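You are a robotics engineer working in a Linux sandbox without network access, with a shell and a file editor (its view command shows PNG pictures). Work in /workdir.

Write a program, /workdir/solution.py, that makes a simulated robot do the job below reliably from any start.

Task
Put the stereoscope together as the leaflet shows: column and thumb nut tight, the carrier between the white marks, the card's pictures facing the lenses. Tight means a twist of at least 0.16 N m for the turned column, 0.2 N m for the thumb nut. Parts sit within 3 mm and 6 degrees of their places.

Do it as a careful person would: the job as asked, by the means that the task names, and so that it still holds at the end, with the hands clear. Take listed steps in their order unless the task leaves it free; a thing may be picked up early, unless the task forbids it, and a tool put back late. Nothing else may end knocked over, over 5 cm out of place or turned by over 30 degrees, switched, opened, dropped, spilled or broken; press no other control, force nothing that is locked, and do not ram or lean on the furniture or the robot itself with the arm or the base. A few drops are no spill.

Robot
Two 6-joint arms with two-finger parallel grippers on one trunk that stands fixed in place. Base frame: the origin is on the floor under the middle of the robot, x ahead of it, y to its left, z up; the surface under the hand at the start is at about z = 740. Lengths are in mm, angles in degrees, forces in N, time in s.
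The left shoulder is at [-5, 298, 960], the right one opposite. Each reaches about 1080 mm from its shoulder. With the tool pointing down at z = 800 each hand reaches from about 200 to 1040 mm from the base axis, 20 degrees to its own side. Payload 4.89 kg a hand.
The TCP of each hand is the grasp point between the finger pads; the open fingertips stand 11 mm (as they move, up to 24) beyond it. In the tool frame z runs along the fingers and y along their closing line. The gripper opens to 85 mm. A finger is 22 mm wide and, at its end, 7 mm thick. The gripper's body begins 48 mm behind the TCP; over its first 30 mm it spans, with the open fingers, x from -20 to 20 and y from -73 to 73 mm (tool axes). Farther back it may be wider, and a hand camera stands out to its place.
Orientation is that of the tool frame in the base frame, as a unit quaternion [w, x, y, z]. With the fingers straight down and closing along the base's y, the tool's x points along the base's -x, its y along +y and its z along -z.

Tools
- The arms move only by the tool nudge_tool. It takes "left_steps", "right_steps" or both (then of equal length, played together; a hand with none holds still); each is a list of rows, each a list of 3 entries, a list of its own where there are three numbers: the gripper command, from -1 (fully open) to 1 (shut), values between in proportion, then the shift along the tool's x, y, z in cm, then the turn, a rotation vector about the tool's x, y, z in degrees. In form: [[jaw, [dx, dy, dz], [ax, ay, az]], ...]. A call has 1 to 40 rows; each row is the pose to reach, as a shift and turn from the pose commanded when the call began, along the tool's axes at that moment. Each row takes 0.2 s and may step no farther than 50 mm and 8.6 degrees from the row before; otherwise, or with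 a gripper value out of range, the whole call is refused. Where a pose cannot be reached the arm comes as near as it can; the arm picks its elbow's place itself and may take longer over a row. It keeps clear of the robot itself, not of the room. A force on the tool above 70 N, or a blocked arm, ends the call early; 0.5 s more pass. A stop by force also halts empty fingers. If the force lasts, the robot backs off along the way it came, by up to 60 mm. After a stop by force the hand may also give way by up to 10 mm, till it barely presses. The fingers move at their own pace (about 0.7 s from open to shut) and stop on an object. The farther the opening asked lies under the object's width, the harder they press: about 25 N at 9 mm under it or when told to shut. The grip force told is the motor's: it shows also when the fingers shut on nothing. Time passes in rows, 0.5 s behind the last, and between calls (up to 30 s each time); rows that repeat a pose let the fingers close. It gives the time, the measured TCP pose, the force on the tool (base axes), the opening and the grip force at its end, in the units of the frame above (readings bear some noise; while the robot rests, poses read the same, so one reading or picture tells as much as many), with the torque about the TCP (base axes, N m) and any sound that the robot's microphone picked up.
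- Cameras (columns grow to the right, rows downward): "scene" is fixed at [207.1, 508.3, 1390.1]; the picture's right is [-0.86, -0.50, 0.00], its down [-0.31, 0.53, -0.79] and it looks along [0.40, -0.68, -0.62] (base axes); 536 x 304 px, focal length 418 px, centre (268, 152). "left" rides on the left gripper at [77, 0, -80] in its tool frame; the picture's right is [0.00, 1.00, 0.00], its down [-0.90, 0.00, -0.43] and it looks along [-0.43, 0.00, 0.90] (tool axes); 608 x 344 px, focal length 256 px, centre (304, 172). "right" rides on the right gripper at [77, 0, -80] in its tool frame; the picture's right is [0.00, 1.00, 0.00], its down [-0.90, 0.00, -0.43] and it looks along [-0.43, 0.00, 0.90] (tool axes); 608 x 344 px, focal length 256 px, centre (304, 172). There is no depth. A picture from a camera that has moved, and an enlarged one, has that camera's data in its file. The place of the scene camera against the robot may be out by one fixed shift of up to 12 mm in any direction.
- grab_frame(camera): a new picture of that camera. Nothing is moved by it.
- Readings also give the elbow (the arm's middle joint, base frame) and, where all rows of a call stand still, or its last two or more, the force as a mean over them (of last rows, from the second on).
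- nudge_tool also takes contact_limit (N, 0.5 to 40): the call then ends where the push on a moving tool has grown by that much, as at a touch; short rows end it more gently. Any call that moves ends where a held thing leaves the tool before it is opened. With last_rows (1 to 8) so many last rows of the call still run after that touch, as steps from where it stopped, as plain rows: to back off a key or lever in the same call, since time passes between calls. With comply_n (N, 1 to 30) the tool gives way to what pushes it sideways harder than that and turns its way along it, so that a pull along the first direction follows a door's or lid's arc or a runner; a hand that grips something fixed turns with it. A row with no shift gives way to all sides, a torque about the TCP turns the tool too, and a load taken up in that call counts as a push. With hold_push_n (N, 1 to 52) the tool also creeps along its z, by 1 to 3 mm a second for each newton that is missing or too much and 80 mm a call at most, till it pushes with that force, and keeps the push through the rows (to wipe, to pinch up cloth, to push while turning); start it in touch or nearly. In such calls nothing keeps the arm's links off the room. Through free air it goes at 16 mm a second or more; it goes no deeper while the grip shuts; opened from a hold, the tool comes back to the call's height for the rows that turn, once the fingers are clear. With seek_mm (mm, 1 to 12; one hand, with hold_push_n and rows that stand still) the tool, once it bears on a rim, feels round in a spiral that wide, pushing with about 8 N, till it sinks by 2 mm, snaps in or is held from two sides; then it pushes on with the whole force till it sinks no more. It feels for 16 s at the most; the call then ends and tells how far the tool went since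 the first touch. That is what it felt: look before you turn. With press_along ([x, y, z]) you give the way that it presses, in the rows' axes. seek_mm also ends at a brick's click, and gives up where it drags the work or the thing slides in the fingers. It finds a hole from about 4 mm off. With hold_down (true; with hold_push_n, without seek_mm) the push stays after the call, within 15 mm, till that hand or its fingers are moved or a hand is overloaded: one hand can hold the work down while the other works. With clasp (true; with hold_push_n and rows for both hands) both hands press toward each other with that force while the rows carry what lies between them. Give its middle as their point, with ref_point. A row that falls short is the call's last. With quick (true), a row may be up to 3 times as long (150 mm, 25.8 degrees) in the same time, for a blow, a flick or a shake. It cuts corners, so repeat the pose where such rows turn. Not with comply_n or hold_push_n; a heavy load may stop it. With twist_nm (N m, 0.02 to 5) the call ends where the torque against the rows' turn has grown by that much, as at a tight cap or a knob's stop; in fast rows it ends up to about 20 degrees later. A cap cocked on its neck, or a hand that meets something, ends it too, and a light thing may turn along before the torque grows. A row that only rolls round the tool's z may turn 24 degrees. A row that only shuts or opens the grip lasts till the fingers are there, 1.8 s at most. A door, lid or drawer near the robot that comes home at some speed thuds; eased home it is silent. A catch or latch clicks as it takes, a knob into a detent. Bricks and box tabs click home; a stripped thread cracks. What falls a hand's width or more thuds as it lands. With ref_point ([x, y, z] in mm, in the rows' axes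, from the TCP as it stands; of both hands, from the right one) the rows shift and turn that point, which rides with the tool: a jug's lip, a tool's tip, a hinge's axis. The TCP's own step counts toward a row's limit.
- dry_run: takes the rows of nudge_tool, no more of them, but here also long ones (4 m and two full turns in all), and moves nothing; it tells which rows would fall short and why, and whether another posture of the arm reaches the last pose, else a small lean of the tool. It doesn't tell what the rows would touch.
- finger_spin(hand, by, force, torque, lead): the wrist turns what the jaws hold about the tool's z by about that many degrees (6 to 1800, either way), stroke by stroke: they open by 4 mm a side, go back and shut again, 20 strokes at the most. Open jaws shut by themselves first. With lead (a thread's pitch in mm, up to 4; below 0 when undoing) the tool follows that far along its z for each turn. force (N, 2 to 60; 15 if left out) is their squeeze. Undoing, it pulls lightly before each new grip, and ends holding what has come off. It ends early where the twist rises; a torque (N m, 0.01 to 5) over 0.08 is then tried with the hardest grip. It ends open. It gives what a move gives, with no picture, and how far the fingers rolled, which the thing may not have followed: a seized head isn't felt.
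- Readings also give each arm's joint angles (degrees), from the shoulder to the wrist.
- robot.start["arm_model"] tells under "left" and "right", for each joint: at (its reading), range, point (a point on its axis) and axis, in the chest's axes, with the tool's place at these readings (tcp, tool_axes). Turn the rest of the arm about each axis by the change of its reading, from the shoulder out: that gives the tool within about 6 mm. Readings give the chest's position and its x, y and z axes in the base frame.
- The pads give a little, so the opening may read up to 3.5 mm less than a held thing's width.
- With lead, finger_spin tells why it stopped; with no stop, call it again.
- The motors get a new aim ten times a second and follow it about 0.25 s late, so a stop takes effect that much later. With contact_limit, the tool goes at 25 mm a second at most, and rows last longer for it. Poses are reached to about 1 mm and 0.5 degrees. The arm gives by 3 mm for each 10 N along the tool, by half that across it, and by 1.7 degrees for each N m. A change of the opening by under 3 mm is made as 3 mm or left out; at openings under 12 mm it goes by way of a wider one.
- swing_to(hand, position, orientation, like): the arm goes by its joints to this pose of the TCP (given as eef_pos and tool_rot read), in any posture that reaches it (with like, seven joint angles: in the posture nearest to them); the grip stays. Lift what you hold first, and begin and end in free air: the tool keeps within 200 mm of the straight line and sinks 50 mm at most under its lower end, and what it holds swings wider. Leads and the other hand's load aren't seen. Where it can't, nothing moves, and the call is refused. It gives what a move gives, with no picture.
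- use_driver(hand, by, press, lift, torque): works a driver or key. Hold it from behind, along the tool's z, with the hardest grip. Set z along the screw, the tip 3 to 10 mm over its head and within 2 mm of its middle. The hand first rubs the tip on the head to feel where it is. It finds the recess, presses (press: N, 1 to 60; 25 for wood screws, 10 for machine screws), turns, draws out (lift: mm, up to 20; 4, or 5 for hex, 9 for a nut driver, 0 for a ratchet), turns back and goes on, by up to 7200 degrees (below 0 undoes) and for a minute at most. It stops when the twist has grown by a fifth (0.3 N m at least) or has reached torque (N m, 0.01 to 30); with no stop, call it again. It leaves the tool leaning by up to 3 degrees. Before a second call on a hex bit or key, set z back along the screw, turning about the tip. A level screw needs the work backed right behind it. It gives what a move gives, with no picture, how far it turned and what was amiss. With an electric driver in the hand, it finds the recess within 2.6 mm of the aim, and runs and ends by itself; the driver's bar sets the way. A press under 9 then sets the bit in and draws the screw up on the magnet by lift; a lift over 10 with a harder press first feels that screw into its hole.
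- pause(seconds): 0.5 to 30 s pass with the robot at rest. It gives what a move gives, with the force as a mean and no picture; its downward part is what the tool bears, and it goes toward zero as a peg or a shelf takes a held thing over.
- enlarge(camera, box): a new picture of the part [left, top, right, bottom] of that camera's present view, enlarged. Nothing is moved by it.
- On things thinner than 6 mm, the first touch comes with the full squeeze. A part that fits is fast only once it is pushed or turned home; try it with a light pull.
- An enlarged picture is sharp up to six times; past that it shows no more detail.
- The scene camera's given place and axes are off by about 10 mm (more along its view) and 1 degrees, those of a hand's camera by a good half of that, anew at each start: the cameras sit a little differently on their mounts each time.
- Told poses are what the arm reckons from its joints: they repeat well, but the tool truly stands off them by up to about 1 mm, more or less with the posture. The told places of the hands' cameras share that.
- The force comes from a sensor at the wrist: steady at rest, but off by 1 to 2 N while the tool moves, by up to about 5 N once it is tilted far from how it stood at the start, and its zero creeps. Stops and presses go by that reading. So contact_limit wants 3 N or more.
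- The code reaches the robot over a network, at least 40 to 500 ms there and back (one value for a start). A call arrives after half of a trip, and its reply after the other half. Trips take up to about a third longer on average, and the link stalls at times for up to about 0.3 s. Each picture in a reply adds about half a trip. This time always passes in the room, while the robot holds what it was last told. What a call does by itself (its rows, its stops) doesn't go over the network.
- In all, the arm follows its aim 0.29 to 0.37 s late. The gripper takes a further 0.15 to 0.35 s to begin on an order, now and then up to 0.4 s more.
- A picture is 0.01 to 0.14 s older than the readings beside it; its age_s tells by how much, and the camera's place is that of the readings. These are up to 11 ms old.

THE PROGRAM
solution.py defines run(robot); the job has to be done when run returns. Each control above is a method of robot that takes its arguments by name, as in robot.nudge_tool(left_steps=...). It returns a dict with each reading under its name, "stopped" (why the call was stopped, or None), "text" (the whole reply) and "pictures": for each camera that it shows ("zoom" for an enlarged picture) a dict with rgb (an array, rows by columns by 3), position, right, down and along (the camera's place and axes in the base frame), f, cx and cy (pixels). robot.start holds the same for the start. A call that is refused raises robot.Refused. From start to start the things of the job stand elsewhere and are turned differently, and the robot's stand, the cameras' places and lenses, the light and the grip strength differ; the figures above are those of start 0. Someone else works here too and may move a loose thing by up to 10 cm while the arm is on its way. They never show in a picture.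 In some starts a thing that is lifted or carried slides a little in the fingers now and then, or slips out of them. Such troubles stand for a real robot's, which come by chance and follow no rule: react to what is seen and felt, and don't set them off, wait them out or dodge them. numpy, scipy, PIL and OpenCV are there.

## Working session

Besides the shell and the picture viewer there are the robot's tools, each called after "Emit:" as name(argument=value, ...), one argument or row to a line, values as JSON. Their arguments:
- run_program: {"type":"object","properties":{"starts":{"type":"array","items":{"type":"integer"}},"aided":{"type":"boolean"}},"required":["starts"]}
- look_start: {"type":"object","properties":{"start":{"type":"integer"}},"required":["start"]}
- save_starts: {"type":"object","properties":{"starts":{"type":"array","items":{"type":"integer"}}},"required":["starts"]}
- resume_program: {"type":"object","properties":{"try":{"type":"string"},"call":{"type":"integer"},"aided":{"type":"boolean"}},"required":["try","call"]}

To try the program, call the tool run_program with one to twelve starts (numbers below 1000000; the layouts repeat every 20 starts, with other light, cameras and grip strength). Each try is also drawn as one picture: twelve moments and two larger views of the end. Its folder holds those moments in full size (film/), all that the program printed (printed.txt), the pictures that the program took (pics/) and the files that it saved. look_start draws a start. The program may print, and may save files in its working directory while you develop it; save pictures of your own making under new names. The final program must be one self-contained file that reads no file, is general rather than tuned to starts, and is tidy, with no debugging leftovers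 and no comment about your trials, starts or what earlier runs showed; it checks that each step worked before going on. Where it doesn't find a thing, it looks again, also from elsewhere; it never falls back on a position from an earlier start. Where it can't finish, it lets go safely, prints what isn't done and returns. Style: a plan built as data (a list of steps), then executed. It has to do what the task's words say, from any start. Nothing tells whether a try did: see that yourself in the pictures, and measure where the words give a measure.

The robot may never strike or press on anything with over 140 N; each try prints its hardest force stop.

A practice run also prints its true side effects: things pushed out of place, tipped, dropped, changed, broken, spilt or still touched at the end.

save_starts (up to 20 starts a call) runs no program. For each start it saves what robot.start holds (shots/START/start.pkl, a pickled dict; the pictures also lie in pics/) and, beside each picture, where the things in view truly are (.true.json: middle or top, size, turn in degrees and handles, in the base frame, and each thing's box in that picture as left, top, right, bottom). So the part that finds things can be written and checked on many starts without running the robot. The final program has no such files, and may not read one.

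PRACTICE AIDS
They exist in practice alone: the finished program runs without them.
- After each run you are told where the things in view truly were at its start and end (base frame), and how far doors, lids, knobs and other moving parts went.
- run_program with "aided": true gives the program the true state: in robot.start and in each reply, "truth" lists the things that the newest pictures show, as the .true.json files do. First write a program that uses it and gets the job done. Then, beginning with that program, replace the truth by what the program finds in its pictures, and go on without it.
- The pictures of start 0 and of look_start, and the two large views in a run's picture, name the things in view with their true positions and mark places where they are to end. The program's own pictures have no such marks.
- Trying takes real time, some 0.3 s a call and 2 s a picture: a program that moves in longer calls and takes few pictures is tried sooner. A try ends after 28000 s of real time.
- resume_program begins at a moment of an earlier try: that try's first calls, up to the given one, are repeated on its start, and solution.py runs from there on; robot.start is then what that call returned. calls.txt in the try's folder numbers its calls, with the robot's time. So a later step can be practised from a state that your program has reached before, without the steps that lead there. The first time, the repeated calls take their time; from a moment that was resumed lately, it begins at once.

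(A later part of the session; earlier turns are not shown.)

```bash
cd /workdir; ls dev dev/src; wc -l dev/src/*; cat dev/src/10_geom.py dev/src/15_parts.py
```

```text
dev:
_all.py
base.py
cal0.pkl
cal1.pkl
dims.py
e1.py
e2.py
e3.py
e4.py
e5.py
e6.py
e7.py
ed.py
fake.py
harness.py
log.sh
mk.py
mont.py
mounts.pkl
ortho.py
ov.py
ov0.png
ov1.png
ov2.png
ov3.png
ov4.png
r1.py
src
t.png
t1.py
t2.png
t2.py
t3.png
t3.py
t4.py
t5.py
tools.py
truth0.json
truth1.json
truth10.json
truth11.json
truth12.json
truth13.json
truth14.json
truth15.json
truth16.json
truth18.json
truth19.json
truth2.json
truth3.json
truth4.json
truth5.json
truth6.json
truth7.json
truth8.json
truth9.json

dev/src:
10_geom.py
15_parts.py
20_vision.py
25_hand.py
30_search.py
40_room.py
50_bench.py
60_job.py
  264 dev/src/10_geom.py
  163 dev/src/15_parts.py
  240 dev/src/20_vision.py
  253 dev/src/25_hand.py
  159 dev/src/30_search.py
  167 dev/src/40_room.py
  230 dev/src/50_bench.py
  320 dev/src/60_job.py
 1796 total
"""Assembles the stereoscope as its leaflet shows. Lengths are in mm, angles in degrees, poses 4 x 4 matrices."""
import collections
import contextlib
import copy
import functools
import itertools
from dataclasses import dataclass, field, replace

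import cv2
import numpy as np
from scipy import ndimage
from scipy.linalg import block_diag
from scipy.spatial import ConvexHull
from scipy.spatial.distance import cdist
from scipy.spatial.transform import Rotation

# ----------------------------------------------------------------------------------------------------------------
# Poses
# ----------------------------------------------------------------------------------------------------------------

TABLE = 740.0
UP = np.array([0.0, 0.0, 1.0])
inv = np.linalg.inv
norm = np.linalg.norm


def frame(position=(0, 0, 0), axes=np.eye(3)):
    pose = np.eye(4)
    pose[:3, :3], pose[:3, 3] = axes, position
    return pose


def shift(x=0.0, y=0.0, z=0.0):
    return frame((x, y, z))


def turn(x=0.0, y=0.0, z=0.0):
    return frame(axes=Rotation.from_rotvec([x, y, z], degrees=True).as_matrix())


def from_vector(v):
    """The pose of a shift and a rotation vector."""
    return shift(*v[:3]) @ turn(*v[3:])


def to_vector(pose):
    return np.r_[pose[:3, 3], Rotation.from_matrix(pose[:3, :3]).as_rotvec(degrees=True)]


def apply(pose, points):
    return np.asarray(points, float) @ pose[:3, :3].T + pose[:3, 3]


def unit(v):
    return v / np.maximum(norm(v, axis=-1, keepdims=True), 1e-9)


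def angle(a, b):
    return float(np.degrees(np.arccos(np.clip(unit(a) @ unit(b), -1, 1))))


def heading(v):
    return float(np.degrees(np.arctan2(v[1], v[0])))


def raised(pose, height):
    return shift(z=height) @ pose


def levelled(pose, z):
    return shift(*pose[:2, 3], z) @ turn(z=heading(pose[:3, 0]))


def apart(a, b):
    """The distance between two poses as seen from above."""
    return norm(a[:2, 3] - b[:2, 3])


def gap(a, b):
    """The distance and the angle between two poses."""
    v = to_vector(inv(a) @ b)
    return norm(v[:3]), norm(v[3:])


def between(a, b, step=45.0, swing=8.0):
    """Evenly spaced poses on the straight way from a (left out) to b."""
    v = to_vector(inv(a) @ b)
    count = int(max(1, np.ceil(norm(v[:3]) / step), np.ceil(norm(v[3:]) / swing)))
    return [a @ from_vector(v * i / count) for i in range(1, count + 1)]


# ----------------------------------------------------------------------------------------------------------------
# Shapes
# ----------------------------------------------------------------------------------------------------------------

class Piece:
    """A convex solid of one material."""

    def __init__(self, points, material, bevel=0.0):
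        points = np.array(points, float)
        hull = ConvexHull(points)
        self.material, self.bevel = material, bevel
        self.points = points[hull.vertices]
        self.planes = hull.equations[np.unique(np.round(hull.equations, 3) + 0.0, axis=0, return_index=True)[1]]
        self.triangles, self.normals = points[hull.simplices], hull.equations[:, :3]
        self.edges = [(*points[np.delete(hull.simplices[i], k)], self.normals[i], self.normals[j])
                      for i, neighbours in enumerate(hull.neighbors) for k, j in enumerate(neighbours)
                      if j > i and self.normals[i] @ self.normals[j] < 0.99999]
        self.low, self.high = self.points.min(0), self.points.max(0)
        self.middle = (self.low + self.high) / 2
        self.radius = norm(self.points - self.middle, axis=1).max()

    def distance(self, points):
        """A lower bound of the distance from the solid; below zero inside."""
        return (points @ self.planes[:, :3].T + self.planes[:, 3]).max(-1)

    def hides(self, points, eye):
        """Which of the points the solid hides from the eye."""
        at_points = points @ self.planes[:, :3].T + self.planes[:, 3]
        at_eye = self.planes[:, :3] @ eye + self.planes[:, 3]
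        with np.errstate(divide='ignore', invalid='ignore'):
            crossing = at_points / (at_points - at_eye)
        enter = np.where(at_points > 0, np.where(at_eye > 0, 2.0, crossing), 0.0).max(1)
        leave = np.where((at_points <= 0) & (at_eye > 0), crossing, 1.0).min(1)
        return enter < leave


def box(x, y, z, material, bevel=0.0):
    """A box from its three ranges; a single number stands for a range from minus that to plus that."""
    return Piece(list(itertools.product(*[(-r, r) if np.isscalar(r) else r for r in (x, y, z)])), material, bevel)


def circle(radius, z, x=0.0, y=0.0, sides=32):
    a = np.arange(sides) * 2 * np.pi / sides
    return np.c_[x + radius * np.cos(a), y + radius * np.sin(a), np.full(sides, z)]


def lathe(profile, material, x=0.0, y=0.0, sides=32):
    """A turned solid from (radius, height) pairs."""
    return Piece(np.vstack([circle(r, z, x, y, sides) for r, z in profile]), material)


def painted(points, normal, closed=False):
    """The edges of a line that is drawn on a face."""
    points, normal = np.array(points, float), np.array(normal, float)
    return [(a, b, normal, normal) for a, b in zip(points, np.roll(points, -1, 0))][:None if closed else -1]


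class Shape:
    """Convex pieces, with points spread along their edges and over their skin."""

    def __init__(self, pieces, lines=(), spacing=1.5):
        self.pieces = pieces
        self.corners = np.vstack([p.points for p in pieces])
        self.low, self.high = self.corners.min(0), self.corners.max(0)
        self.middle, self.radius = (self.low + self.high) / 2, norm(self.high - self.low) / 2
        self._spread_edges(lines, spacing)
        self._spread_skin(2 * spacing)
        self.sparse = np.vstack([self.corners[::1 + len(self.corners) // 120], self.skin[::1 + len(self.skin) // 150]])

    def distance(self, points, without=None):
        return np.min([p.distance(points) for p in self.pieces if p is not without] + [np.full(len(points), 1e3)], 0)

    def _spread_edges(self, lines, spacing):
        rows = []
        for piece in [None] + self.pieces:
            found = []
            for a, b, left, right in (piece.edges if piece else lines):
                count = int(max(1, round(norm(b - a) / spacing)))
                sharp = not piece or left @ right < 0.85
                found += [np.r_[a + (b - a) * (i + 0.5) / count, unit(b - a), left, right, sharp,
                                piece.bevel if piece and sharp else 0.0] for i in range(count)]
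            found = np.array(found).reshape(-1, 14)
            if piece:
                at, left, right = found[:, :3], found[:, 6:9], found[:, 9:12]
                for probe in (2 * left - right, 2 * right - left, left + right):
                    found[self.distance(at + 0.2 * probe, piece) < 0, 12] = -1
            rows.append(found[found[:, 12] >= 0])
        rows = np.vstack(rows)
        self.at, self.along, self.left, self.right = np.split(rows[:, :12], 4, 1)
        self.sharp, self.bevel = rows[:, 12] > 0, rows[:, 13]

    def _spread_skin(self, spacing):
        chance = np.random.default_rng(0)
        skin, normals, materials = [], [], []
        for piece in self.pieces:
            t = piece.triangles
            area = norm(np.cross(t[:, 1] - t[:, 0], t[:, 2] - t[:, 0]), axis=1) / 2
            picks = chance.choice(len(t), int(area.sum() / spacing ** 2) + 4, p=area / area.sum())
            points = np.einsum('nk,nkd->nd', chance.dirichlet([1, 1, 1], len(picks)), t[picks])
            bare = self.distance(points + 0.2 * piece.normals[picks], piece) > 0
            skin.append(points[bare])
            normals.append(piece.normals[picks][bare])
            materials += [piece.material] * int(bare.sum())
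        self.skin, self.skin_normals, self.skin_materials = np.vstack(skin), np.vstack(normals), np.array(materials)

    def hides(self, points, eye):
        covered = np.zeros(len(points), bool)
        rays = eye - points
        lengths = np.maximum((rays ** 2).sum(1), 1e-9)

        def passing(thing):
            offsets = thing.middle - points
            nearest = np.clip((offsets * rays).sum(1) / lengths, 0, 1)
            return ((offsets - nearest[:, None] * rays) ** 2).sum(1) < thing.radius ** 2

        for piece in self.pieces if passing(self).any() else ():
            near = ~covered & passing(piece)
            if near.any():
                covered[near] = piece.hides(points[near], eye)
        return covered

    def outline(self, eye):
        """The edge points that show from the eye: their places, directions, numbers, and which lie on a contour."""
        sight = unit(eye - self.at)
        left, right = (self.left * sight).sum(1), (self.right * sight).sum(1)
        contour = left * right < 0
        index = np.flatnonzero(contour | (self.sharp & (left > 0.08) & (right > 0.08)))
        outward = unit(self.left[index] + self.right[index])
        index, outward = (a[~self.hides(self.at[index] + 0.25 * outward, eye)] for a in (index, outward))
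        across = unit(np.cross(self.along[index], sight[index]))
        across *= np.sign((across * outward).sum(1))[:, None]
        rounded = np.where(contour[index, None], across, outward) - self.left[index] - self.right[index]
        return self.at[index] + self.bevel[index, None] * rounded, self.along[index], index, contour[index]


@dataclass(eq=False)
class Body:
    """A shape at a pose."""
    shape: Shape
    pose: np.ndarray
    kind: str = ''

    @property
    def middle(self):
        return apply(self.pose, self.shape.middle)

    def balls(self, pose=None):
        """Points all over the body, at its own pose or another, as balls of no size."""
        points = apply(self.pose if pose is None else pose, self.shape.sparse)
        return np.c_[points, np.zeros(len(points))]

    def clearance(self, balls):
        """The least distance from balls (rows of x, y, z, radius), as far as it is under 40 mm."""
        points, radii, least = apply(inv(self.pose), balls[:, :3]), balls[:, 3], 40.0
        near = norm(np.clip(points, self.shape.low, self.shape.high) - points, axis=1) - radii < least
        points, radii = points[near], radii[near]
        for piece in self.shape.pieces if len(points) else ():
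            boxed = norm(np.clip(points, piece.low, piece.high) - points, axis=1) - radii
            near = boxed < least
            if near.any():
                least = min(least, np.maximum(piece.distance(points[near]) - radii[near], boxed[near]).min())
        return least


def hidden(points, eye, screens):
    """Which of the points the bodies hide from the eye."""
    covered = np.zeros(len(points), bool)
    for body in screens:
        back = inv(body.pose)
        covered |= body.shape.hides(apply(back, points), apply(back, eye))
    return covered


# ----------------------------------------------------------------------------------------------------------------
# The parts. Each has its origin in the middle of its underside, z up and x along the rail, from the hood to the card.
# ----------------------------------------------------------------------------------------------------------------

SIDES = (-1, 1)
HOOD_X, BOARD_X, FIN_X, CARRIER_X = -118.0, -85.0, -53.0, 100.0
PINS = [(x, side * 9.0) for x in (HOOD_X, BOARD_X) for side in SIDES] + [(FIN_X + side * 10, 0) for side in SIDES]
LENS_Y = 31.0


def mirrored(low, high):
    return [(low, high), (-high, -low)]


def oval(x, half_width, half_height):
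    a = np.arange(40) * 2 * np.pi / 40
    c, s = np.cos(a).round(9), np.sin(a).round(9)
    return np.c_[np.full(40, x), half_width * np.sign(c) * abs(c) ** 0.55, 37 + half_height * np.sign(s) * abs(s) ** 0.55]


def make_shapes():
    foot = Shape([lathe([(59.5, 0), (59.5, 11), (51, 16), (21, 24)], 'iron', sides=48),
                  lathe([(19, 24), (18, 26)], 'iron'),
                  lathe([(4, 26), (4, 37), (3.2, 38)], 'steel', sides=16)], spacing=2.0)
    column = Shape([lathe([(18.3, 0), (18.3, 7), (13, 13)], 'wood'),
                    lathe([(13, 13), (13, 16), (16, 29), (16, 51), (10.7, 78)], 'wood'),
                    lathe([(10.7, 78), (15, 86), (15, 94)], 'wood'),
                    lathe([(3.8, 94), (3.8, 117), (3, 118)], 'brass', sides=16)])
    marks = [line for x in (79, 81, 119, 121) for line in painted([(x, -15, 12), (x, 15, 12)], UP)]
    rail = Shape([box((-140, 160), 16, (0, 12), 'wood', 0.5)]
                 + [lathe([(2.3, 12), (2.3, 19), (1.3, 22)], 'brass', x, y, 12) for x, y in PINS],
                 marks + painted(circle(4.5, 12, sides=16), UP, True), spacing=2.0)
    nut = Shape([lathe([(13.3, 3), (13.3, 13), (12.5, 14)], 'brass'), lathe([(9, 0), (9, 3)], 'brass')],
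                painted(circle(4.2, 14, sides=16), UP, True))
    hood = Shape([Piece(np.vstack([oval(x, 61, 24.5) for x in (-17.5, 23.5)]), 'tin'),
                  Piece(np.vstack([oval(x, 61, 24.5) for x in (-23.5, -17.5)]), 'felt'),
                  box(20, 20, (0, 13), 'wood', 0.5)], spacing=2.0)
    board = Shape([box(10.5, 60, (0, 12), 'wood', 0.5), box(7, 60, (12, 20), 'wood', 0.5),
                   box(7, 13.5, (20, 74), 'wood', 0.5)]
                  + [box(7, y, (20, 74), 'wood', 0.5) for y in mirrored(48.5, 60)]
                  + [box(x, y, (20, 74), 'wood', 0.3) for x in mirrored(3.5, 7)
                     for y in mirrored(13.5, 17.5) + mirrored(44.5, 48.5)])
    window = [circle(12.8, 0, sides=24)[:, [2, 0, 1]] + (side * 3, 0, 19) for side in SIDES]
    lens = Shape([box(3, 17, (0, 66), 'brass', 0.5)],
                 [line for ring, side in zip(window, SIDES) for line in painted(ring, (side, 0, 0), True)])
    arch = [(side * (7 + 12 * np.cos(a)), y, 48 + 12 * np.sin(a))
            for side in SIDES for y in (-3, 3) for a in np.linspace(0, np.pi / 2, 7)]
    fin = Shape([box(19, 9, (0, 12), 'wood', 0.5),
                 Piece(arch + list(itertools.product((-19, 19), (-3, 3), [12])), 'wood', 0.5)])
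    clip = [(1.5, 24), (4.4, 24), (4.4, 58), (4, 58), (1.5, 50)]
    carrier = Shape([box(11, 96, (12, 24), 'wood', 0.8)]
                    + [box(19, y, (0, 12), 'wood', 0.8) for y in mirrored(17, 24)]
                    + [Piece([(side * x, y, z) for x, z in clip for y in ys], 'brass')
                       for side in SIDES for ys in mirrored(79.5, 85.5)]
                    + [box(4, y, (24, 46), 'brass') for y in mirrored(91, 94)], spacing=2.0)
    card = Shape([box((-0.8, 0), 89, (0, 89), 'print'), box((0, 0.8), 89, (0, 89), 'pasteboard')], spacing=2.5)
    holder = Shape([box(52, 98, (0, 16), 'beech')], spacing=3.0)
    leaflet = Shape([Piece([(x, side * 210, z) for side in SIDES for x, z in ((0, 0), (153, 265), (193, 0))], 'paper')],
                    spacing=8.0)
    return dict(leaflet=leaflet, foot=foot, column=column, rail=rail, nut=nut, hood=hood, board=board,
                lens=lens, fin=fin, carrier=carrier, card=card, holder=holder)


SHAPES = make_shapes()

# The hues of each material against those of the table, and how much they vary.
COLOURS = dict(wood=((0.32, 0.21, -0.75), (0.12, 0.12, 0.5)), brass=((0.24, 0.70, -0.6), (0.12, 0.22, 0.5)),
               beech=((0.21, 0.31, -0.25), (0.07, 0.10, 0.4)), iron=((0.05, 0.06, -0.75), (0.08, 0.10, 0.35)),
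               tin=((0.04, 0.04, 0.3), (0.07, 0.10, 0.6)), felt=((0.50, 0.03, -0.3), (0.18, 0.12, 0.6)),
               paper=((0.06, 0.06, 0.35), (0.08, 0.10, 0.4)), print=((0.14, 0.28, -0.2), (0.2, 0.25, 0.5)),
               pasteboard=((0.03, 0.03, -0.9), (0.07, 0.09, 0.5)))


@dataclass(frozen=True)
class Hold:
    """A way to grip a part: the pads' middle, the closing line, the width there and how far the tips go past it."""
    point: tuple
    closing: tuple
    width: float
    reach: float
    cost: float = 0.0
    leans: tuple = (0, 12, -12, 24, -24, 36, -36)
    fitting: bool = True

    @property
    def approach(self):
        """The opening with which the fingers come and go."""
        return round(self.width + 14)

    def tool(self, lean, flip):
        """The tool's pose in the part's frame, leaning about the closing line."""
        y = np.array(self.closing, float) * flip
        z = Rotation.from_rotvec(np.array(self.closing, float) * lean, degrees=True).apply(-UP)
        return frame(self.point + z * (self.reach - fingertip(self.width)), np.c_[np.cross(y, z), y, z])


X, Y = (1, 0, 0), (0, 1, 0)
STEEP = (0, 15, -15, 30, -30, 45, -45, 60, -60)
HOLDS = dict(
    column=[Hold((0, 0, 75), Y, 30, 18, leans=(0,)), Hold((0, 0, 42), Y, 32, 8, 1, STEEP, False)],
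    rail=[Hold((x, 0, 8), Y, 32, reach, abs(x - 12) / 60 + (5.5 - reach) / 10)
          for x in (12, 35, -15, 60) for reach in (5.5, 3, 0.5)],
    nut=[Hold((0, 0, 9), Y, 26.5, 5.5, leans=(0,)), Hold((0, 0, 9), Y, 26.5, 2.5, 1, fitting=False)],
    hood=[Hold((0, 0, 60), X, 47, 14)],
    board=[Hold((0, 0, 69), X, 14, reach, (5 - reach) / 5) for reach in (5, 3, 1)]
    + [Hold((0, 0, 60), Y, 35, 8, 1, STEEP, False)],
    lens=[Hold((0, 0, 60), X, 6, reach, (11 - reach) / 30) for reach in (11, 4, 2, 0)],
    fin=[Hold((0, 0, 46), Y, 6, reach, (12 - reach) / 30) for reach in (12, 4)],
    carrier=[Hold((0, y, 19), X, 22, reach, abs(y) / 60 + (4.5 - reach) / 5)
             for y, reach in ((0, 4.5), (0, 2), (42, 4.5), (-42, 4.5))],
    card=[Hold((0, y, 78), X, 1.6, 10, abs(y) / 60) for y in (0, 30, -30)])
TURNS = dict(column=12, nut=12, foot=12, board=2, lens=2, fin=2, carrier=2, holder=2)
SLOTS = dict(lens=[(-35, 45, 6), (-35, -45, 6)], card=[(35, 0, 6)])
FALLS = dict(column=[X], nut=[UP], rail=[Y, (0, -1, 0), UP], hood=[X, (-1, 0, 0), UP], board=[X], lens=[X], fin=[Y, X],
             carrier=[X, UP], card=[X])


def likenesses(kind):
    """The turns about its upright axis that leave a part looking the same."""
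    count = TURNS.get(kind, 1)
    return [turn(z=360 * i / count) for i in range(count)]


@dataclass(frozen=True)
class Step:
    """A step of the leaflet: a part goes down by depth onto its base, where it then sits at seat."""
    part: str
    base: str
    seat: tuple
    depth: float
    twist: float = 0.0

    @property
    def rise(self):
        """How far above its seat or its resting place the part is clear of it."""
        return max(self.depth + 14, 30)


PLAN = [Step('column', 'foot', (0, 0, 26), 12, twist=0.16),
        Step('rail', 'column', (0, 0, 94), 24),
        Step('nut', 'column', (0, 0, 106), 12, twist=0.2),
        Step('hood', 'rail', (HOOD_X, 0, 12), 10),
        Step('board', 'rail', (BOARD_X, 0, 12), 10),
        Step('lens 1', 'board', (0, LENS_Y, 20), 54),
        Step('lens 2', 'board', (0, -LENS_Y, 20), 54),
        Step('fin', 'rail', (FIN_X, 0, 12), 10),
        Step('carrier', 'rail', (CARRIER_X, 0, 0), 12),
        Step('card', 'carrier', (0, 0, 24), 34)]
STEPS = {step.part: step for step in PLAN}
PITCH = 1.25


def seat_height(name):
    return seat_height(STEPS[name].base) + STEPS[name].seat[2] if name in STEPS else TABLE


def seat_of(step, bodies, bearing):
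    """The pose that a step's part is to have; the rail, which can turn on the column, gets the given bearing."""
    seat = levelled(bodies[step.base].pose @ shift(*step.seat), seat_height(step.part))
    return shift(*seat[:3, 3]) @ turn(z=bearing) if step.part == 'rail' else seat
```

```bash
cd /workdir; cat dev/src/20_vision.py dev/src/25_hand.py
```

```text
# ----------------------------------------------------------------------------------------------------------------
# Pictures, and fitting shapes to their edges
# ----------------------------------------------------------------------------------------------------------------

CAMERA = frame((77, 0, -80), np.array([[0, 1, 0], [-0.9026, 0, -0.4306], [-0.4306, 0, 0.9026]]).T)
CAMERA[:3, :3] = Rotation.from_matrix(CAMERA[:3, :3]).as_matrix()
DEGREE = np.pi / 180


class Mount:
    """How a hand camera truly sits against its told place, and the hues that the table has in its pictures."""
    SPREAD = np.array([5.0, 4.0, 8.0, 0.6, 0.6, 0.6])

    def __init__(self):
        self.pose, self.table = np.eye(4), np.zeros(3)


class View:
    """A picture of a hand camera; screens are the bodies that may hide something in it."""

    def __init__(self, picture, tcp, mount, screens=()):
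        self.rgb, self.mount, self.screens = picture['rgb'], mount, list(screens)
        axes = Rotation.from_matrix(np.c_[picture['right'], picture['down'], picture['along']]).as_matrix()
        self.tool = frame(tcp, axes @ CAMERA[:3, :3].T)
        self.told = self.tool @ CAMERA
        self.f, self.centre = picture['f'], np.array([picture['cx'], picture['cy']]) - 0.5
        self.size = np.array(self.rgb.shape[1::-1])
        red, green, blue = np.moveaxis(self.rgb.astype(np.float32), 2, 0)
        self.tones = np.dstack([(red + green + blue) / 3, red - green, green - blue])

    @property
    def pose(self):
        return self.told @ self.mount.pose

    def from_tool(self):
        """The same view in the tool's frame, for things that ride with the tool."""
        view, back = copy.copy(self), inv(self.tool)
        view.told, view.tool = CAMERA, np.eye(4)
        view.screens = [replace(body, pose=back @ body.pose) for body in self.screens]
        return view

    def without(self, body):
        view = copy.copy(self)
        view.screens = [screen for screen in self.screens if screen is not body]
        return view

    def pixels(self, points):
        local = apply(inv(self.pose), points)
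        return self.centre + self.f * local[..., :2] / np.maximum(local[..., 2:], 1e-3)

    def holds(self, pixels, margin=0):
        return ((pixels >= margin) & (pixels <= self.size - 1 - margin)).all(-1)

    def hidden(self, points, owner=None):
        return hidden(points, self.pose[:3, 3], [body for body in self.screens if body is not owner])

    def worth(self):
        """For each pixel, how much it tells about the table: nothing where a finger is, little where it looks far."""
        columns, rows = np.meshgrid(*[np.arange(n) for n in self.size])
        rays = unit(np.dstack([columns - self.centre[0], rows - self.centre[1], np.full(rows.shape, self.f)]))
        worth = (np.maximum(0, -rays @ self.pose[2, :3]) ** 3).astype(np.float32)
        for piece in self.screens[-1].shape.pieces:
            corners = np.clip(self.pixels(apply(self.screens[-1].pose, piece.points)), -5000, 5000)
            cv2.fillConvexPoly(worth, cv2.convexHull(corners.astype(np.int32)), 0)
        return cv2.erode(worth, np.ones((7, 7)), borderValue=0)


def sample(image, pixels):
    flat = pixels.reshape(len(pixels), -1, 2).astype(np.float32)
    values = cv2.remap(image, flat[..., 0], flat[..., 1], cv2.INTER_LINEAR, borderMode=cv2.BORDER_REPLICATE)
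    return values.reshape(pixels.shape[:-1] + image.shape[2:])


class Trace:
    """The picture's edges across one body's outline in one view, and how the outline moves with the poses."""
    STEPS, PEAKS = 24, 4

    def __init__(self, view, body, reach):
        to_camera = inv(view.pose) @ body.pose
        at, along, index, contour = body.shape.outline(inv(to_camera)[:3, 3])
        local, tangent = apply(to_camera, at), along @ to_camera[:3, :3].T
        depth = np.maximum(local[:, 2:], 1e-3)
        pixels = view.centre + view.f * local[:, :2] / depth
        course = tangent[:, :2] - local[:, :2] / depth * tangent[:, 2:]
        keep = view.holds(pixels, 4) & (norm(course, axis=1) > 0.2)
        keep[keep] = ~view.hidden(apply(body.pose, at[keep]), body)
        self.count = int(keep.sum())
        if not self.count:
            return
        at, local, depth, course = at[keep], local[keep], depth[keep], course[keep]
        self.index, self.contour, self.pixels = index[keep], contour[keep], pixels[keep]
        self.weight = np.minimum(norm(course, axis=1), 1) * np.where(self.contour, 1.0, 0.5)
        self.scale = view.f / float(np.median(depth))
        course = unit(course)
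        self.normal = np.c_[-course[:, 1], course[:, 0]]
        lever = np.c_[self.normal, -(self.normal * local[:, :2] / depth).sum(1)] * view.f / depth / self.scale
        self.by_mount = -np.c_[lever, np.cross(local, lever) * DEGREE]
        lever = lever @ to_camera[:3, :3]
        self.by_pose = np.c_[lever, np.cross(at, lever) * DEGREE]
        self._find_edges(view, course, reach)

    def _find_edges(self, view, course, reach):
        step = max(0.5, reach * self.scale / self.STEPS)
        steps = np.arange(-self.STEPS - 4, self.STEPS + 5) * step
        aside = np.array([-1, -0.5, 0, 0.5, 1]) * np.clip(0.7 * self.scale, 1.5, 5)
        tones = cv2.GaussianBlur(view.tones, (0, 0), step / 2) if step > 1 else view.tones
        grid = (self.pixels[:, None, None] + steps[:, None, None] * self.normal[:, None, None]
                + aside[:, None] * course[:, None, None])
        profile = sample(tones, grid).mean(2)
        width = max(1.0, 1.0 / step)
        slope = ndimage.gaussian_filter1d(profile, width, axis=1, order=1) * width * 2.5
        level = ndimage.uniform_filter1d(profile[..., 0], 9, axis=1) + 25
        strength = np.sqrt((slope ** 2) @ np.array([1.0, 2.0, 2.0])) / level
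        before, middle, after = strength[:, 3:-5], strength[:, 4:-4], strength[:, 5:-3]
        self.step = step / self.scale
        self.response = middle / (middle + 0.15)
        peaks = np.where((middle > before) & (middle >= after), middle, 0)
        best = np.argsort(-peaks, 1)[:, :self.PEAKS]
        before, middle, after, peaks = (np.take_along_axis(a, best, 1) for a in (before, middle, after, peaks))
        fine = np.clip(0.5 * (before - after) / np.minimum(before - 2 * middle + after, -1e-6), -0.5, 0.5)
        self.offsets = (best - self.STEPS + fine) * self.step
        self.strengths = peaks ** 2 / (peaks ** 2 + 0.12 ** 2)

    def match(self, moved, tolerance):
        """For an outline moved by so much: each point's distance from its edge, and how far to trust that."""
        misses = self.offsets - moved[:, None]
        likely = self.strengths * np.exp(-0.5 * (misses / tolerance) ** 2)
        total = likely.sum(1)
        return (likely * misses).sum(1) / (total + 1e-9), self.weight * np.minimum(total, 1)


def outer(spread, axes):
    """The stiffness that holds a pose within a spread, which is given along and about other axes than its own."""
    change = np.zeros((6, 6))
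    change[:3, :3] = change[3:, 3:] = axes[:3, :3]
    change[:3, 3:] = np.cross(axes[:3, 3], axes[:3, :3].T).T * DEGREE
    return change.T @ np.diag(1 / np.array(spread, float) ** 2) @ change


@dataclass
class Guess:
    """A body to be fitted to its views. It lies within spread of its present pose, along and about the given axes."""
    body: Body
    views: list
    spread: tuple
    axes: np.ndarray = None

    def __post_init__(self):
        self.pose = self.body.pose.copy()
        self.axes = frame(self.body.middle) if self.axes is None else self.axes
        self.stiffness = outer(self.spread, inv(self.axes) @ self.pose)

    def search(self, reach, swing, freedoms=(0, 1, 5)):
        """Moves the body to the best place on a grid of two shifts and a turn, numbered as in spread."""
        traces = [t for t in (Trace(view, self.body, 1.6 * reach) for view in self.views) if t.count]
        shifts = np.linspace(-reach, reach, 21)
        swings = np.linspace(-swing, swing, 11) if swing else [0]
        grid = np.zeros((21 * 21 * len(swings), 6))
        grid[:, freedoms] = list(itertools.product(shifts, shifts, swings))
        axes = inv(self.body.pose) @ self.axes
        turns = grid[:, 3:] @ axes[:3, :3].T
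        moves = np.c_[grid[:, :3] @ axes[:3, :3].T + np.cross(axes[:3, 3], turns) * DEGREE, turns]
        scores = -1e-6 * (grid ** 2).sum(1)
        for t in traces:
            some = np.arange(0, t.count, 1 + t.count // 200)
            places = np.clip(np.rint(moves @ t.by_pose[some].T / t.step).astype(int) + t.STEPS, 0, 2 * t.STEPS)
            scores += t.response[some, places] @ t.weight[some] * t.count / len(some)
        self.body.pose = self.body.pose @ axes @ from_vector(grid[scores.argmax()]) @ inv(axes)


def fit(guesses, reaches=(3.0, 1.5, 1.0), mount=None):
    """Fits bodies, and a camera's mount if one is given, to the edges in their views.

    Returns for each body the share of its outline that lies on edges.
    """
    free = [g.body for g in guesses] + ([mount] if mount else [])
    priors = [g.pose for g in guesses] + ([np.eye(4)] if mount else [])
    stiffness = block_diag(*[g.stiffness for g in guesses], *([np.diag(mount.SPREAD ** -2)] if mount else []))
    for reach in reaches:
        traces = [(k, Trace(view, g.body, reach)) for k, g in enumerate(guesses) for view in g.views]
        traces = [(k, t) for k, t in traces if t.count]
        strain = np.concatenate([to_vector(inv(prior) @ thing.pose) for prior, thing in zip(priors, free)])
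        change = np.zeros(len(strain))
        for narrowing in (0.6, 0.45, 0.35, 0.25, 0.2, 0.2):
            matrix, pull = stiffness.copy(), -stiffness @ (strain + change)
            for k, t in traces:
                columns = np.r_[6 * k:6 * k + 6, 6 * len(guesses):len(strain)]
                slopes = np.c_[t.by_pose, t.by_mount] if mount else t.by_pose
                misses, trust = t.match(slopes @ change[columns], max(reach * narrowing, 0.7 / t.scale))
                weighed = slopes.T * trust / (0.6 ** 2 + (1.5 / t.scale) ** 2)
                matrix[np.ix_(columns, columns)] += weighed @ slopes
                pull[columns] += weighed @ misses
            change += np.linalg.solve(matrix, pull)
        for k, thing in enumerate(free):
            thing.pose = thing.pose @ from_vector(change[6 * k:6 * k + 6])
    return [edge_share(g.body, g.views) for g in guesses]


def edge_share(body, views):
    """The share of a body's visible outline that lies on edges of the pictures."""
    traces = [t for t in (Trace(view, body, 1.0) for view in views) if t.count]
    found = sum(t.match(np.zeros(t.count), max(0.5, 1.0 / t.scale))[1].sum() for t in traces)
    return float(found / (sum(t.weight.sum() for t in traces) + 5))


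def locate(body, views, spread, reach=6.0):
    """Fits a body that is expected within reach of its pose; returns the share of its outline that was found."""
    guess = Guess(body, views, spread)
    if reach > 3:
        looks_round = TURNS.get(body.kind, 1) > 2 and abs(body.pose[2, 2]) > 0.9
        guess.search(reach, 0 if looks_round else min(10.0, reach / body.shape.radius / DEGREE))
    return fit([guess], (2.0, 1.2, 0.8))[0]


def hues(rgb):
    """Red over green, green over blue and brightness, as logarithms."""
    red, green, blue = np.moveaxis(np.log(np.asarray(rgb, float) + 8), -1, 0)
    return np.stack([red - green, green - blue, (red + green + blue) / 3], -1)


def colour_share(body, views):
    """How well the views show a body's colours at its pose, from 0 to 1; each of its main materials counts alike."""
    shape, some = body.shape, np.random.default_rng(0).permutation(len(body.shape.skin))[:300]
    some = some[np.isin(shape.skin_materials[some], list(COLOURS))]
    materials, normals = shape.skin_materials[some], shape.skin_normals[some] @ body.pose[:3, :3].T
    points = apply(body.pose, shape.skin[some]) + 0.3 * normals
    means, spreads = np.array([COLOURS[material] for material in materials]).transpose(1, 0, 2)
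    matches, counts = np.zeros(len(some)), np.zeros(len(some))
    for view in views:
        pixels, eye = view.pixels(points), view.pose[:3, 3]
        seen = view.holds(pixels) & ((unit(eye - points) * normals).sum(1) > 0.3)
        seen[seen] = ~(view.hidden(points[seen], body) | hidden(points[seen], eye, [body]))
        if seen.any():
            misses = (hues(sample(view.rgb, pixels[seen])) - view.mount.table - means[seen]) / spreads[seen]
            matches[seen] += np.exp(-0.25 * (misses ** 2).sum(1))
            counts += seen
    groups = [materials == m for m in set(materials) if counts[materials == m].sum() > 0.08 * counts.sum()]
    return float(np.mean([matches[group].sum() / counts[group].sum() for group in groups])) if groups else 0.0


# ----------------------------------------------------------------------------------------------------------------
# The gripper and the arm
# ----------------------------------------------------------------------------------------------------------------

WIDEST = 85.0
DOWN = turn(y=180)
STICKING = np.array([0.6, 0.6, 0.6, 0.3, 0.3, 0.4])


def fingertip(opening):
    """How far the fingertips stand beyond the TCP."""
    return 11 + 0.955 * (np.sqrt(57.15 ** 2 - (opening / 2 - 5.1) ** 2) - 43.2)


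def pad_shape(opening):
    half, tip = opening / 2 + 0.1, fingertip(opening)
    profile = [(10.85, tip - 37), (10.85, tip - 3), (9.95, tip - 0.9), (7.85, tip)]
    pads = [Piece([(a * x, side * y, z) for a in SIDES for y in (half, half + 6.8) for x, z in profile], 'pad')
            for side in SIDES]
    return Shape(pads, spacing=1.0)


@functools.cache
def finger_shape(opening):
    """The fingers and their links, as far as they block the camera's view."""
    half, tip = opening / 2, fingertip(opening)
    pieces = []
    for side in SIDES:
        pieces += [box(11.5, (side * (half - 0.3), side * (half + 8)), (tip - 38, tip + 0.7), 'pad'),
                   box(8.5, (side * (half + 7), side * (half + 15)), (tip - 38, tip - 4), 'pad'),
                   Piece([(a * x, side * y, z) for a in SIDES for x, y, z in (
                       (15, half, tip - 38), (15, half + 17, tip - 34), (15, half + 36, tip - 42),
                       (15, 76, -66), (20, half, tip - 44), (20, 5, -78))], 'pad')]
    return Shape(pieces, spacing=50)


def row_of_balls(a, b, radius, count):
    return np.c_[np.linspace(a, b, count), np.full(count, radius)]


@functools.cache
def hand_balls(opening):
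    """Balls (x, y, z, radius) in the tool frame that cover the gripper and its camera."""
    half, tip = opening / 2, fingertip(opening)
    knuckle = (half + 26, tip - 44)
    rows = [row_of_balls((x, half + y, tip - (1 if abs(x) < 9 else 2)), (x, half + y, tip - 36), 1, 11)
            for x in (-10, -7, -3.5, 0, 3.5, 7, 10) for y in (1, 6)]
    rows += [row_of_balls((x, half + 10, tip - 9), (x, half + 10, tip - 37), 4, 6) for x in (-3.5, 3.5)]
    rows += [row_of_balls((x, half + 8, tip - 43), (x, *knuckle), 7, 3) for x in (-8, 0, 8)]
    rows += [row_of_balls((x, *knuckle), (x, 60 + opening / 20, -64), 8, 5) for x in (-7, 7)]
    rows += [row_of_balls((x, half + 8, tip - 46), (x, 13, -75), 7, 5) for x in (-13, 0, 13)]
    rows += [[(0, 0, -63, 15), (0, 18, -63, 15), (0, 25, -85, 20), (0, 50, -78, 14), (-40, 12, -90, 20),
              (-40, 12, -110, 20), (90, 5, -92, 22), (62, 0, -110, 12), (0, 0, -135, 45), (0, 0, -175, 45)]]
    balls = np.vstack(rows)
    return np.vstack([balls, balls * (1, -1, 1, 1)])


def placed(pose, balls):
    return np.c_[apply(pose, balls[:, :3]), balls[:, 3]]


class Trouble(Exception):
    """A step did not go as it should."""


@dataclass
class Load:
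    """A part in a hand: its pose there (grip), and how it last showed there in a picture (seen, share)."""
    body: Body
    hold: Hold
    origin: np.ndarray
    grip: np.ndarray
    seen: np.ndarray = None
    share: float = 0.0


class Link:
    """The robot and its newest readings."""

    def __init__(self, robot):
        self.robot, self.readings = robot, dict(robot.start)

    def call(self, control, **arguments):
        try:
            reply = getattr(self.robot, control)(**arguments)
        except self.robot.Refused as refusal:
            raise Trouble(f'{control} was refused: {refusal}') from refusal
        self.readings.update(reply)
        return reply


class Arm:
    """One arm with its gripper and its camera."""
    UPPER, FORE, SIDEWAYS, WRIST, TOOL = 425.0, 392.2, 134.0, 100.0, 242.0
    ROLL = 168.0

    def __init__(self, link, side):
        self.link, self.side, self.mount = link, side, Mount()
        self.mirror = np.array([1, -1 if side == 'left' else 1, 1])
        self.base = np.add(link.readings['chest position'], link.readings['arm_model'][side]['point'][0])
        self.aim, self.commanded = WIDEST, self.pose
        self.load, self.pads = None, []
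        view = self._view(link.readings['pictures'][side], [])
        self.mount.table, self.first_view = np.median(hues(view.rgb[view.worth() > 0.5]), 0), view

    @property
    def pose(self):
        w, x, y, z = self.link.readings[self.side + '_tool_rot']
        return frame(self.link.readings[self.side + '_eef_pos'], Rotation.from_quat([x, y, z, w]).as_matrix())

    @property
    def opening(self):
        return float(np.clip(self.link.readings[self.side + '_opening'], 0, WIDEST + 0.5))

    @property
    def force(self):
        return np.array(self.link.readings[self.side + '_wrist_force'])

    @property
    def twist(self):
        """The torque that works against a clockwise turn of a tool that points down."""
        return self.link.readings[self.side + '_ft_torque'][2]

    @property
    def cargo(self):
        """Points of what the hand holds, as balls in the tool frame."""
        return np.zeros((0, 4)) if self.load is None else self.load.body.balls(self.load.grip)

    def holds(self):
        """Whether the fingers still stand apart as on their load."""
        return self.opening > max(0.9, self.load.hold.width - 8)

    def height_over(self, seat):
        if not self.holds():
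            raise Trouble(f'the {self.load.body.kind} has slipped out of the fingers')
        return (self.pose @ self.load.grip)[2, 3] - seat[2, 3]

    def _wrist(self, position, z):
        """The wrist's middle, the normal of the arm's plane and the last link but one, as on a right arm."""
        z = z * self.mirror
        wrist = (position - self.base) * self.mirror - self.TOOL * z
        bearing = np.arctan2(wrist[1], wrist[0]) - np.arcsin(self.SIDEWAYS / max(norm(wrist[:2]), self.SIDEWAYS))
        inward = np.array([-np.sin(bearing), np.cos(bearing), 0])
        return wrist, inward, unit(np.cross(z, inward))

    def roll(self, pose):
        """The last joint's angle at a pose."""
        link = self._wrist(pose[:3, 3], pose[:3, 2])[2]
        x, z = pose[:3, 0] * self.mirror, pose[:3, 2] * self.mirror
        return float(np.degrees(np.arctan2(np.cross(-link, x) @ z, -link @ x)))

    def rolled(self, position, z, roll):
        """The pose with that position, tool axis and angle of the last joint."""
        link = self._wrist(position, z)[2]
        x = -(link * np.cos(roll * DEGREE) + np.cross(z * self.mirror, link) * np.sin(roll * DEGREE)) * self.mirror
        return frame(position, np.c_[x, np.cross(z, x), z])

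    def links(self, pose):
        """Balls that cover the arm at a pose, or None where the pose is beyond its joints."""
        wrist, inward, link = self._wrist(pose[:3, 3], pose[:3, 2])
        z, ahead = pose[:3, 2] * self.mirror, np.cross(inward, UP)
        joint = wrist - self.WRIST * link - (self.SIDEWAYS - 7) * inward
        along, span = joint @ ahead, np.hypot(joint @ ahead, joint[2])
        if not (240 < span < 806 and along > 130 and abs(z @ inward) < 0.94 and abs(self.roll(pose)) < self.ROLL):
            return None
        lean = np.arctan2(along, joint[2]) - np.arccos(
            (self.UPPER ** 2 + span ** 2 - self.FORE ** 2) / (2 * self.UPPER * span))
        elbow = self.UPPER * (np.sin(lean) * ahead + np.cos(lean) * UP) + 7 * inward
        if not -55 < heading((link @ ahead, link[2])) + heading((joint[2] - elbow[2], along - elbow @ ahead)) < 200:
            return None
        balls = np.vstack([row_of_balls(138 * inward, elbow + 131 * inward, 60, 7),
                           row_of_balls(elbow, elbow + 65 * inward, 62, 2), row_of_balls(elbow, joint, 46, 8),
                           row_of_balls(joint - 8 * inward, joint + 127 * inward - 15 * link, 50, 4),
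                           row_of_balls(wrist - 55 * link, wrist, 48, 2),
                           row_of_balls(wrist - 15 * z, wrist + 45 * z, 50, 2)])
        return np.c_[balls[:, :3] * self.mirror + self.base, balls[:, 3]]

    def swing(self, a, b, step=44.0, swing=7.0):
        """Poses from a (left out) to b along a line, on which the last joint turns evenly."""
        rolls = self.roll(a), self.roll(b)
        rough = norm(b[:3, 3] - a[:3, 3]) / step, abs(rolls[1] - rolls[0]) / swing, gap(a, b)[1] / swing
        for count in itertools.count(int(max(1, *np.ceil(rough)))):
            shares = np.arange(1, count + 1) / count
            poses = [self.rolled(a[:3, 3] + (b[:3, 3] - a[:3, 3]) * s, unit(a[:3, 2] + (b[:3, 2] - a[:3, 2]) * s),
                                 rolls[0] + (rolls[1] - rolls[0]) * s) for s in shares]
            if count > 150 or all(gap(p, q)[1] < swing + 1 for p, q in zip([a] + poses, poses)):
                return poses

    def play(self, poses, opening=None, **options):
        """Takes the tool through the poses, one to a row; returns the last reply."""
        self.aim = self.aim if opening is None else float(np.clip(opening, 0, WIDEST))
        poses = list(poses)
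        while True:
            moves = [to_vector(inv(self.commanded) @ pose) for pose in poses[:40]]
            moves = list(itertools.takewhile(lambda v: norm(v[3:]) < 165, moves))
            reply = self.send(moves, **options)
            if not reply['stopped'] and 'hold_push_n' not in options:
                miss = to_vector(inv(poses[len(moves) - 1]) @ self.pose)
                self.commanded = self.pose @ inv(from_vector(np.clip(0.65 * miss, -STICKING, STICKING)))
            poses = poses[len(moves):]
            if reply['stopped'] or not poses:
                return reply

    def send(self, moves, **options):
        """One call of rows, each a shift and a rotation vector from the commanded pose."""
        rows = [[1 - 2 * self.aim / WIDEST, (v[:3] / 10).tolist(), v[3:].tolist()] for v in np.array(moves, float)]
        reply = self.link.call('nudge_tool', **{self.side + '_steps': rows}, **options)
        sunk = 0 if reply['stopped'] else 0.45 * options.get('hold_push_n', 0)
        self.commanded = self.pose @ shift(z=sunk)
        return reply

    def move(self, poses, **options):
        """Plays the poses; it is an error if anything stops the tool on its way."""
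        stopped = self.play(poses, **options)['stopped']
        if stopped:
            raise Trouble(f'the {self.side} arm was stopped ({stopped})')

    def settle(self, goal, point=np.eye(4)):
        """Corrects the pose until a point that rides with the tool is where the goal puts it."""
        for _ in range(2):
            distance, twist = gap(self.pose @ point, goal @ point)
            if distance < 0.6 and twist < 0.6:
                break
            self.move([shift(1.5, 1.5, 1.5) @ goal] * 2 + [goal] * 2)

    def set_fingers(self, opening):
        self.aim, commanded = opening, self.commanded
        self.send([np.zeros(6)])
        self.commanded = commanded

    def picture(self, screens, points=None):
        """A new view, enlarged to the given points if there are any."""
        if points is None:
            picture = self.link.call('grab_frame', camera=self.side)['pictures'][self.side]
        else:
            picture = self.link.call('enlarge', camera=self.side, box=self._window(points))['pictures']['zoom']
        return self._view(picture, screens)

    def _view(self, picture, screens):
        view = View(picture, self.pose[:3, 3], self.mount, screens)
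        view.screens.append(Body(finger_shape(round(self.opening)), view.tool))
        return view

    def _window(self, points):
        whole = self.link.robot.start['pictures'][self.side]
        size = np.array(whole['rgb'].shape[1::-1])
        local = apply(inv(self.pose @ CAMERA @ self.mount.pose), points)
        pixels = np.clip((whole['cx'], whole['cy']) + whole['f'] * local[:, :2] / np.maximum(local[:, 2:], 20), 0, size)
        half = size / 2 * np.clip(((np.ptp(pixels, axis=0) + 8) / size).max(), 1 / 6, 0.9)
        middle = np.clip((pixels.min(0) + pixels.max(0)) / 2, half, size - half)
        return np.rint(np.r_[middle - half, middle + half]).astype(int).tolist()
```

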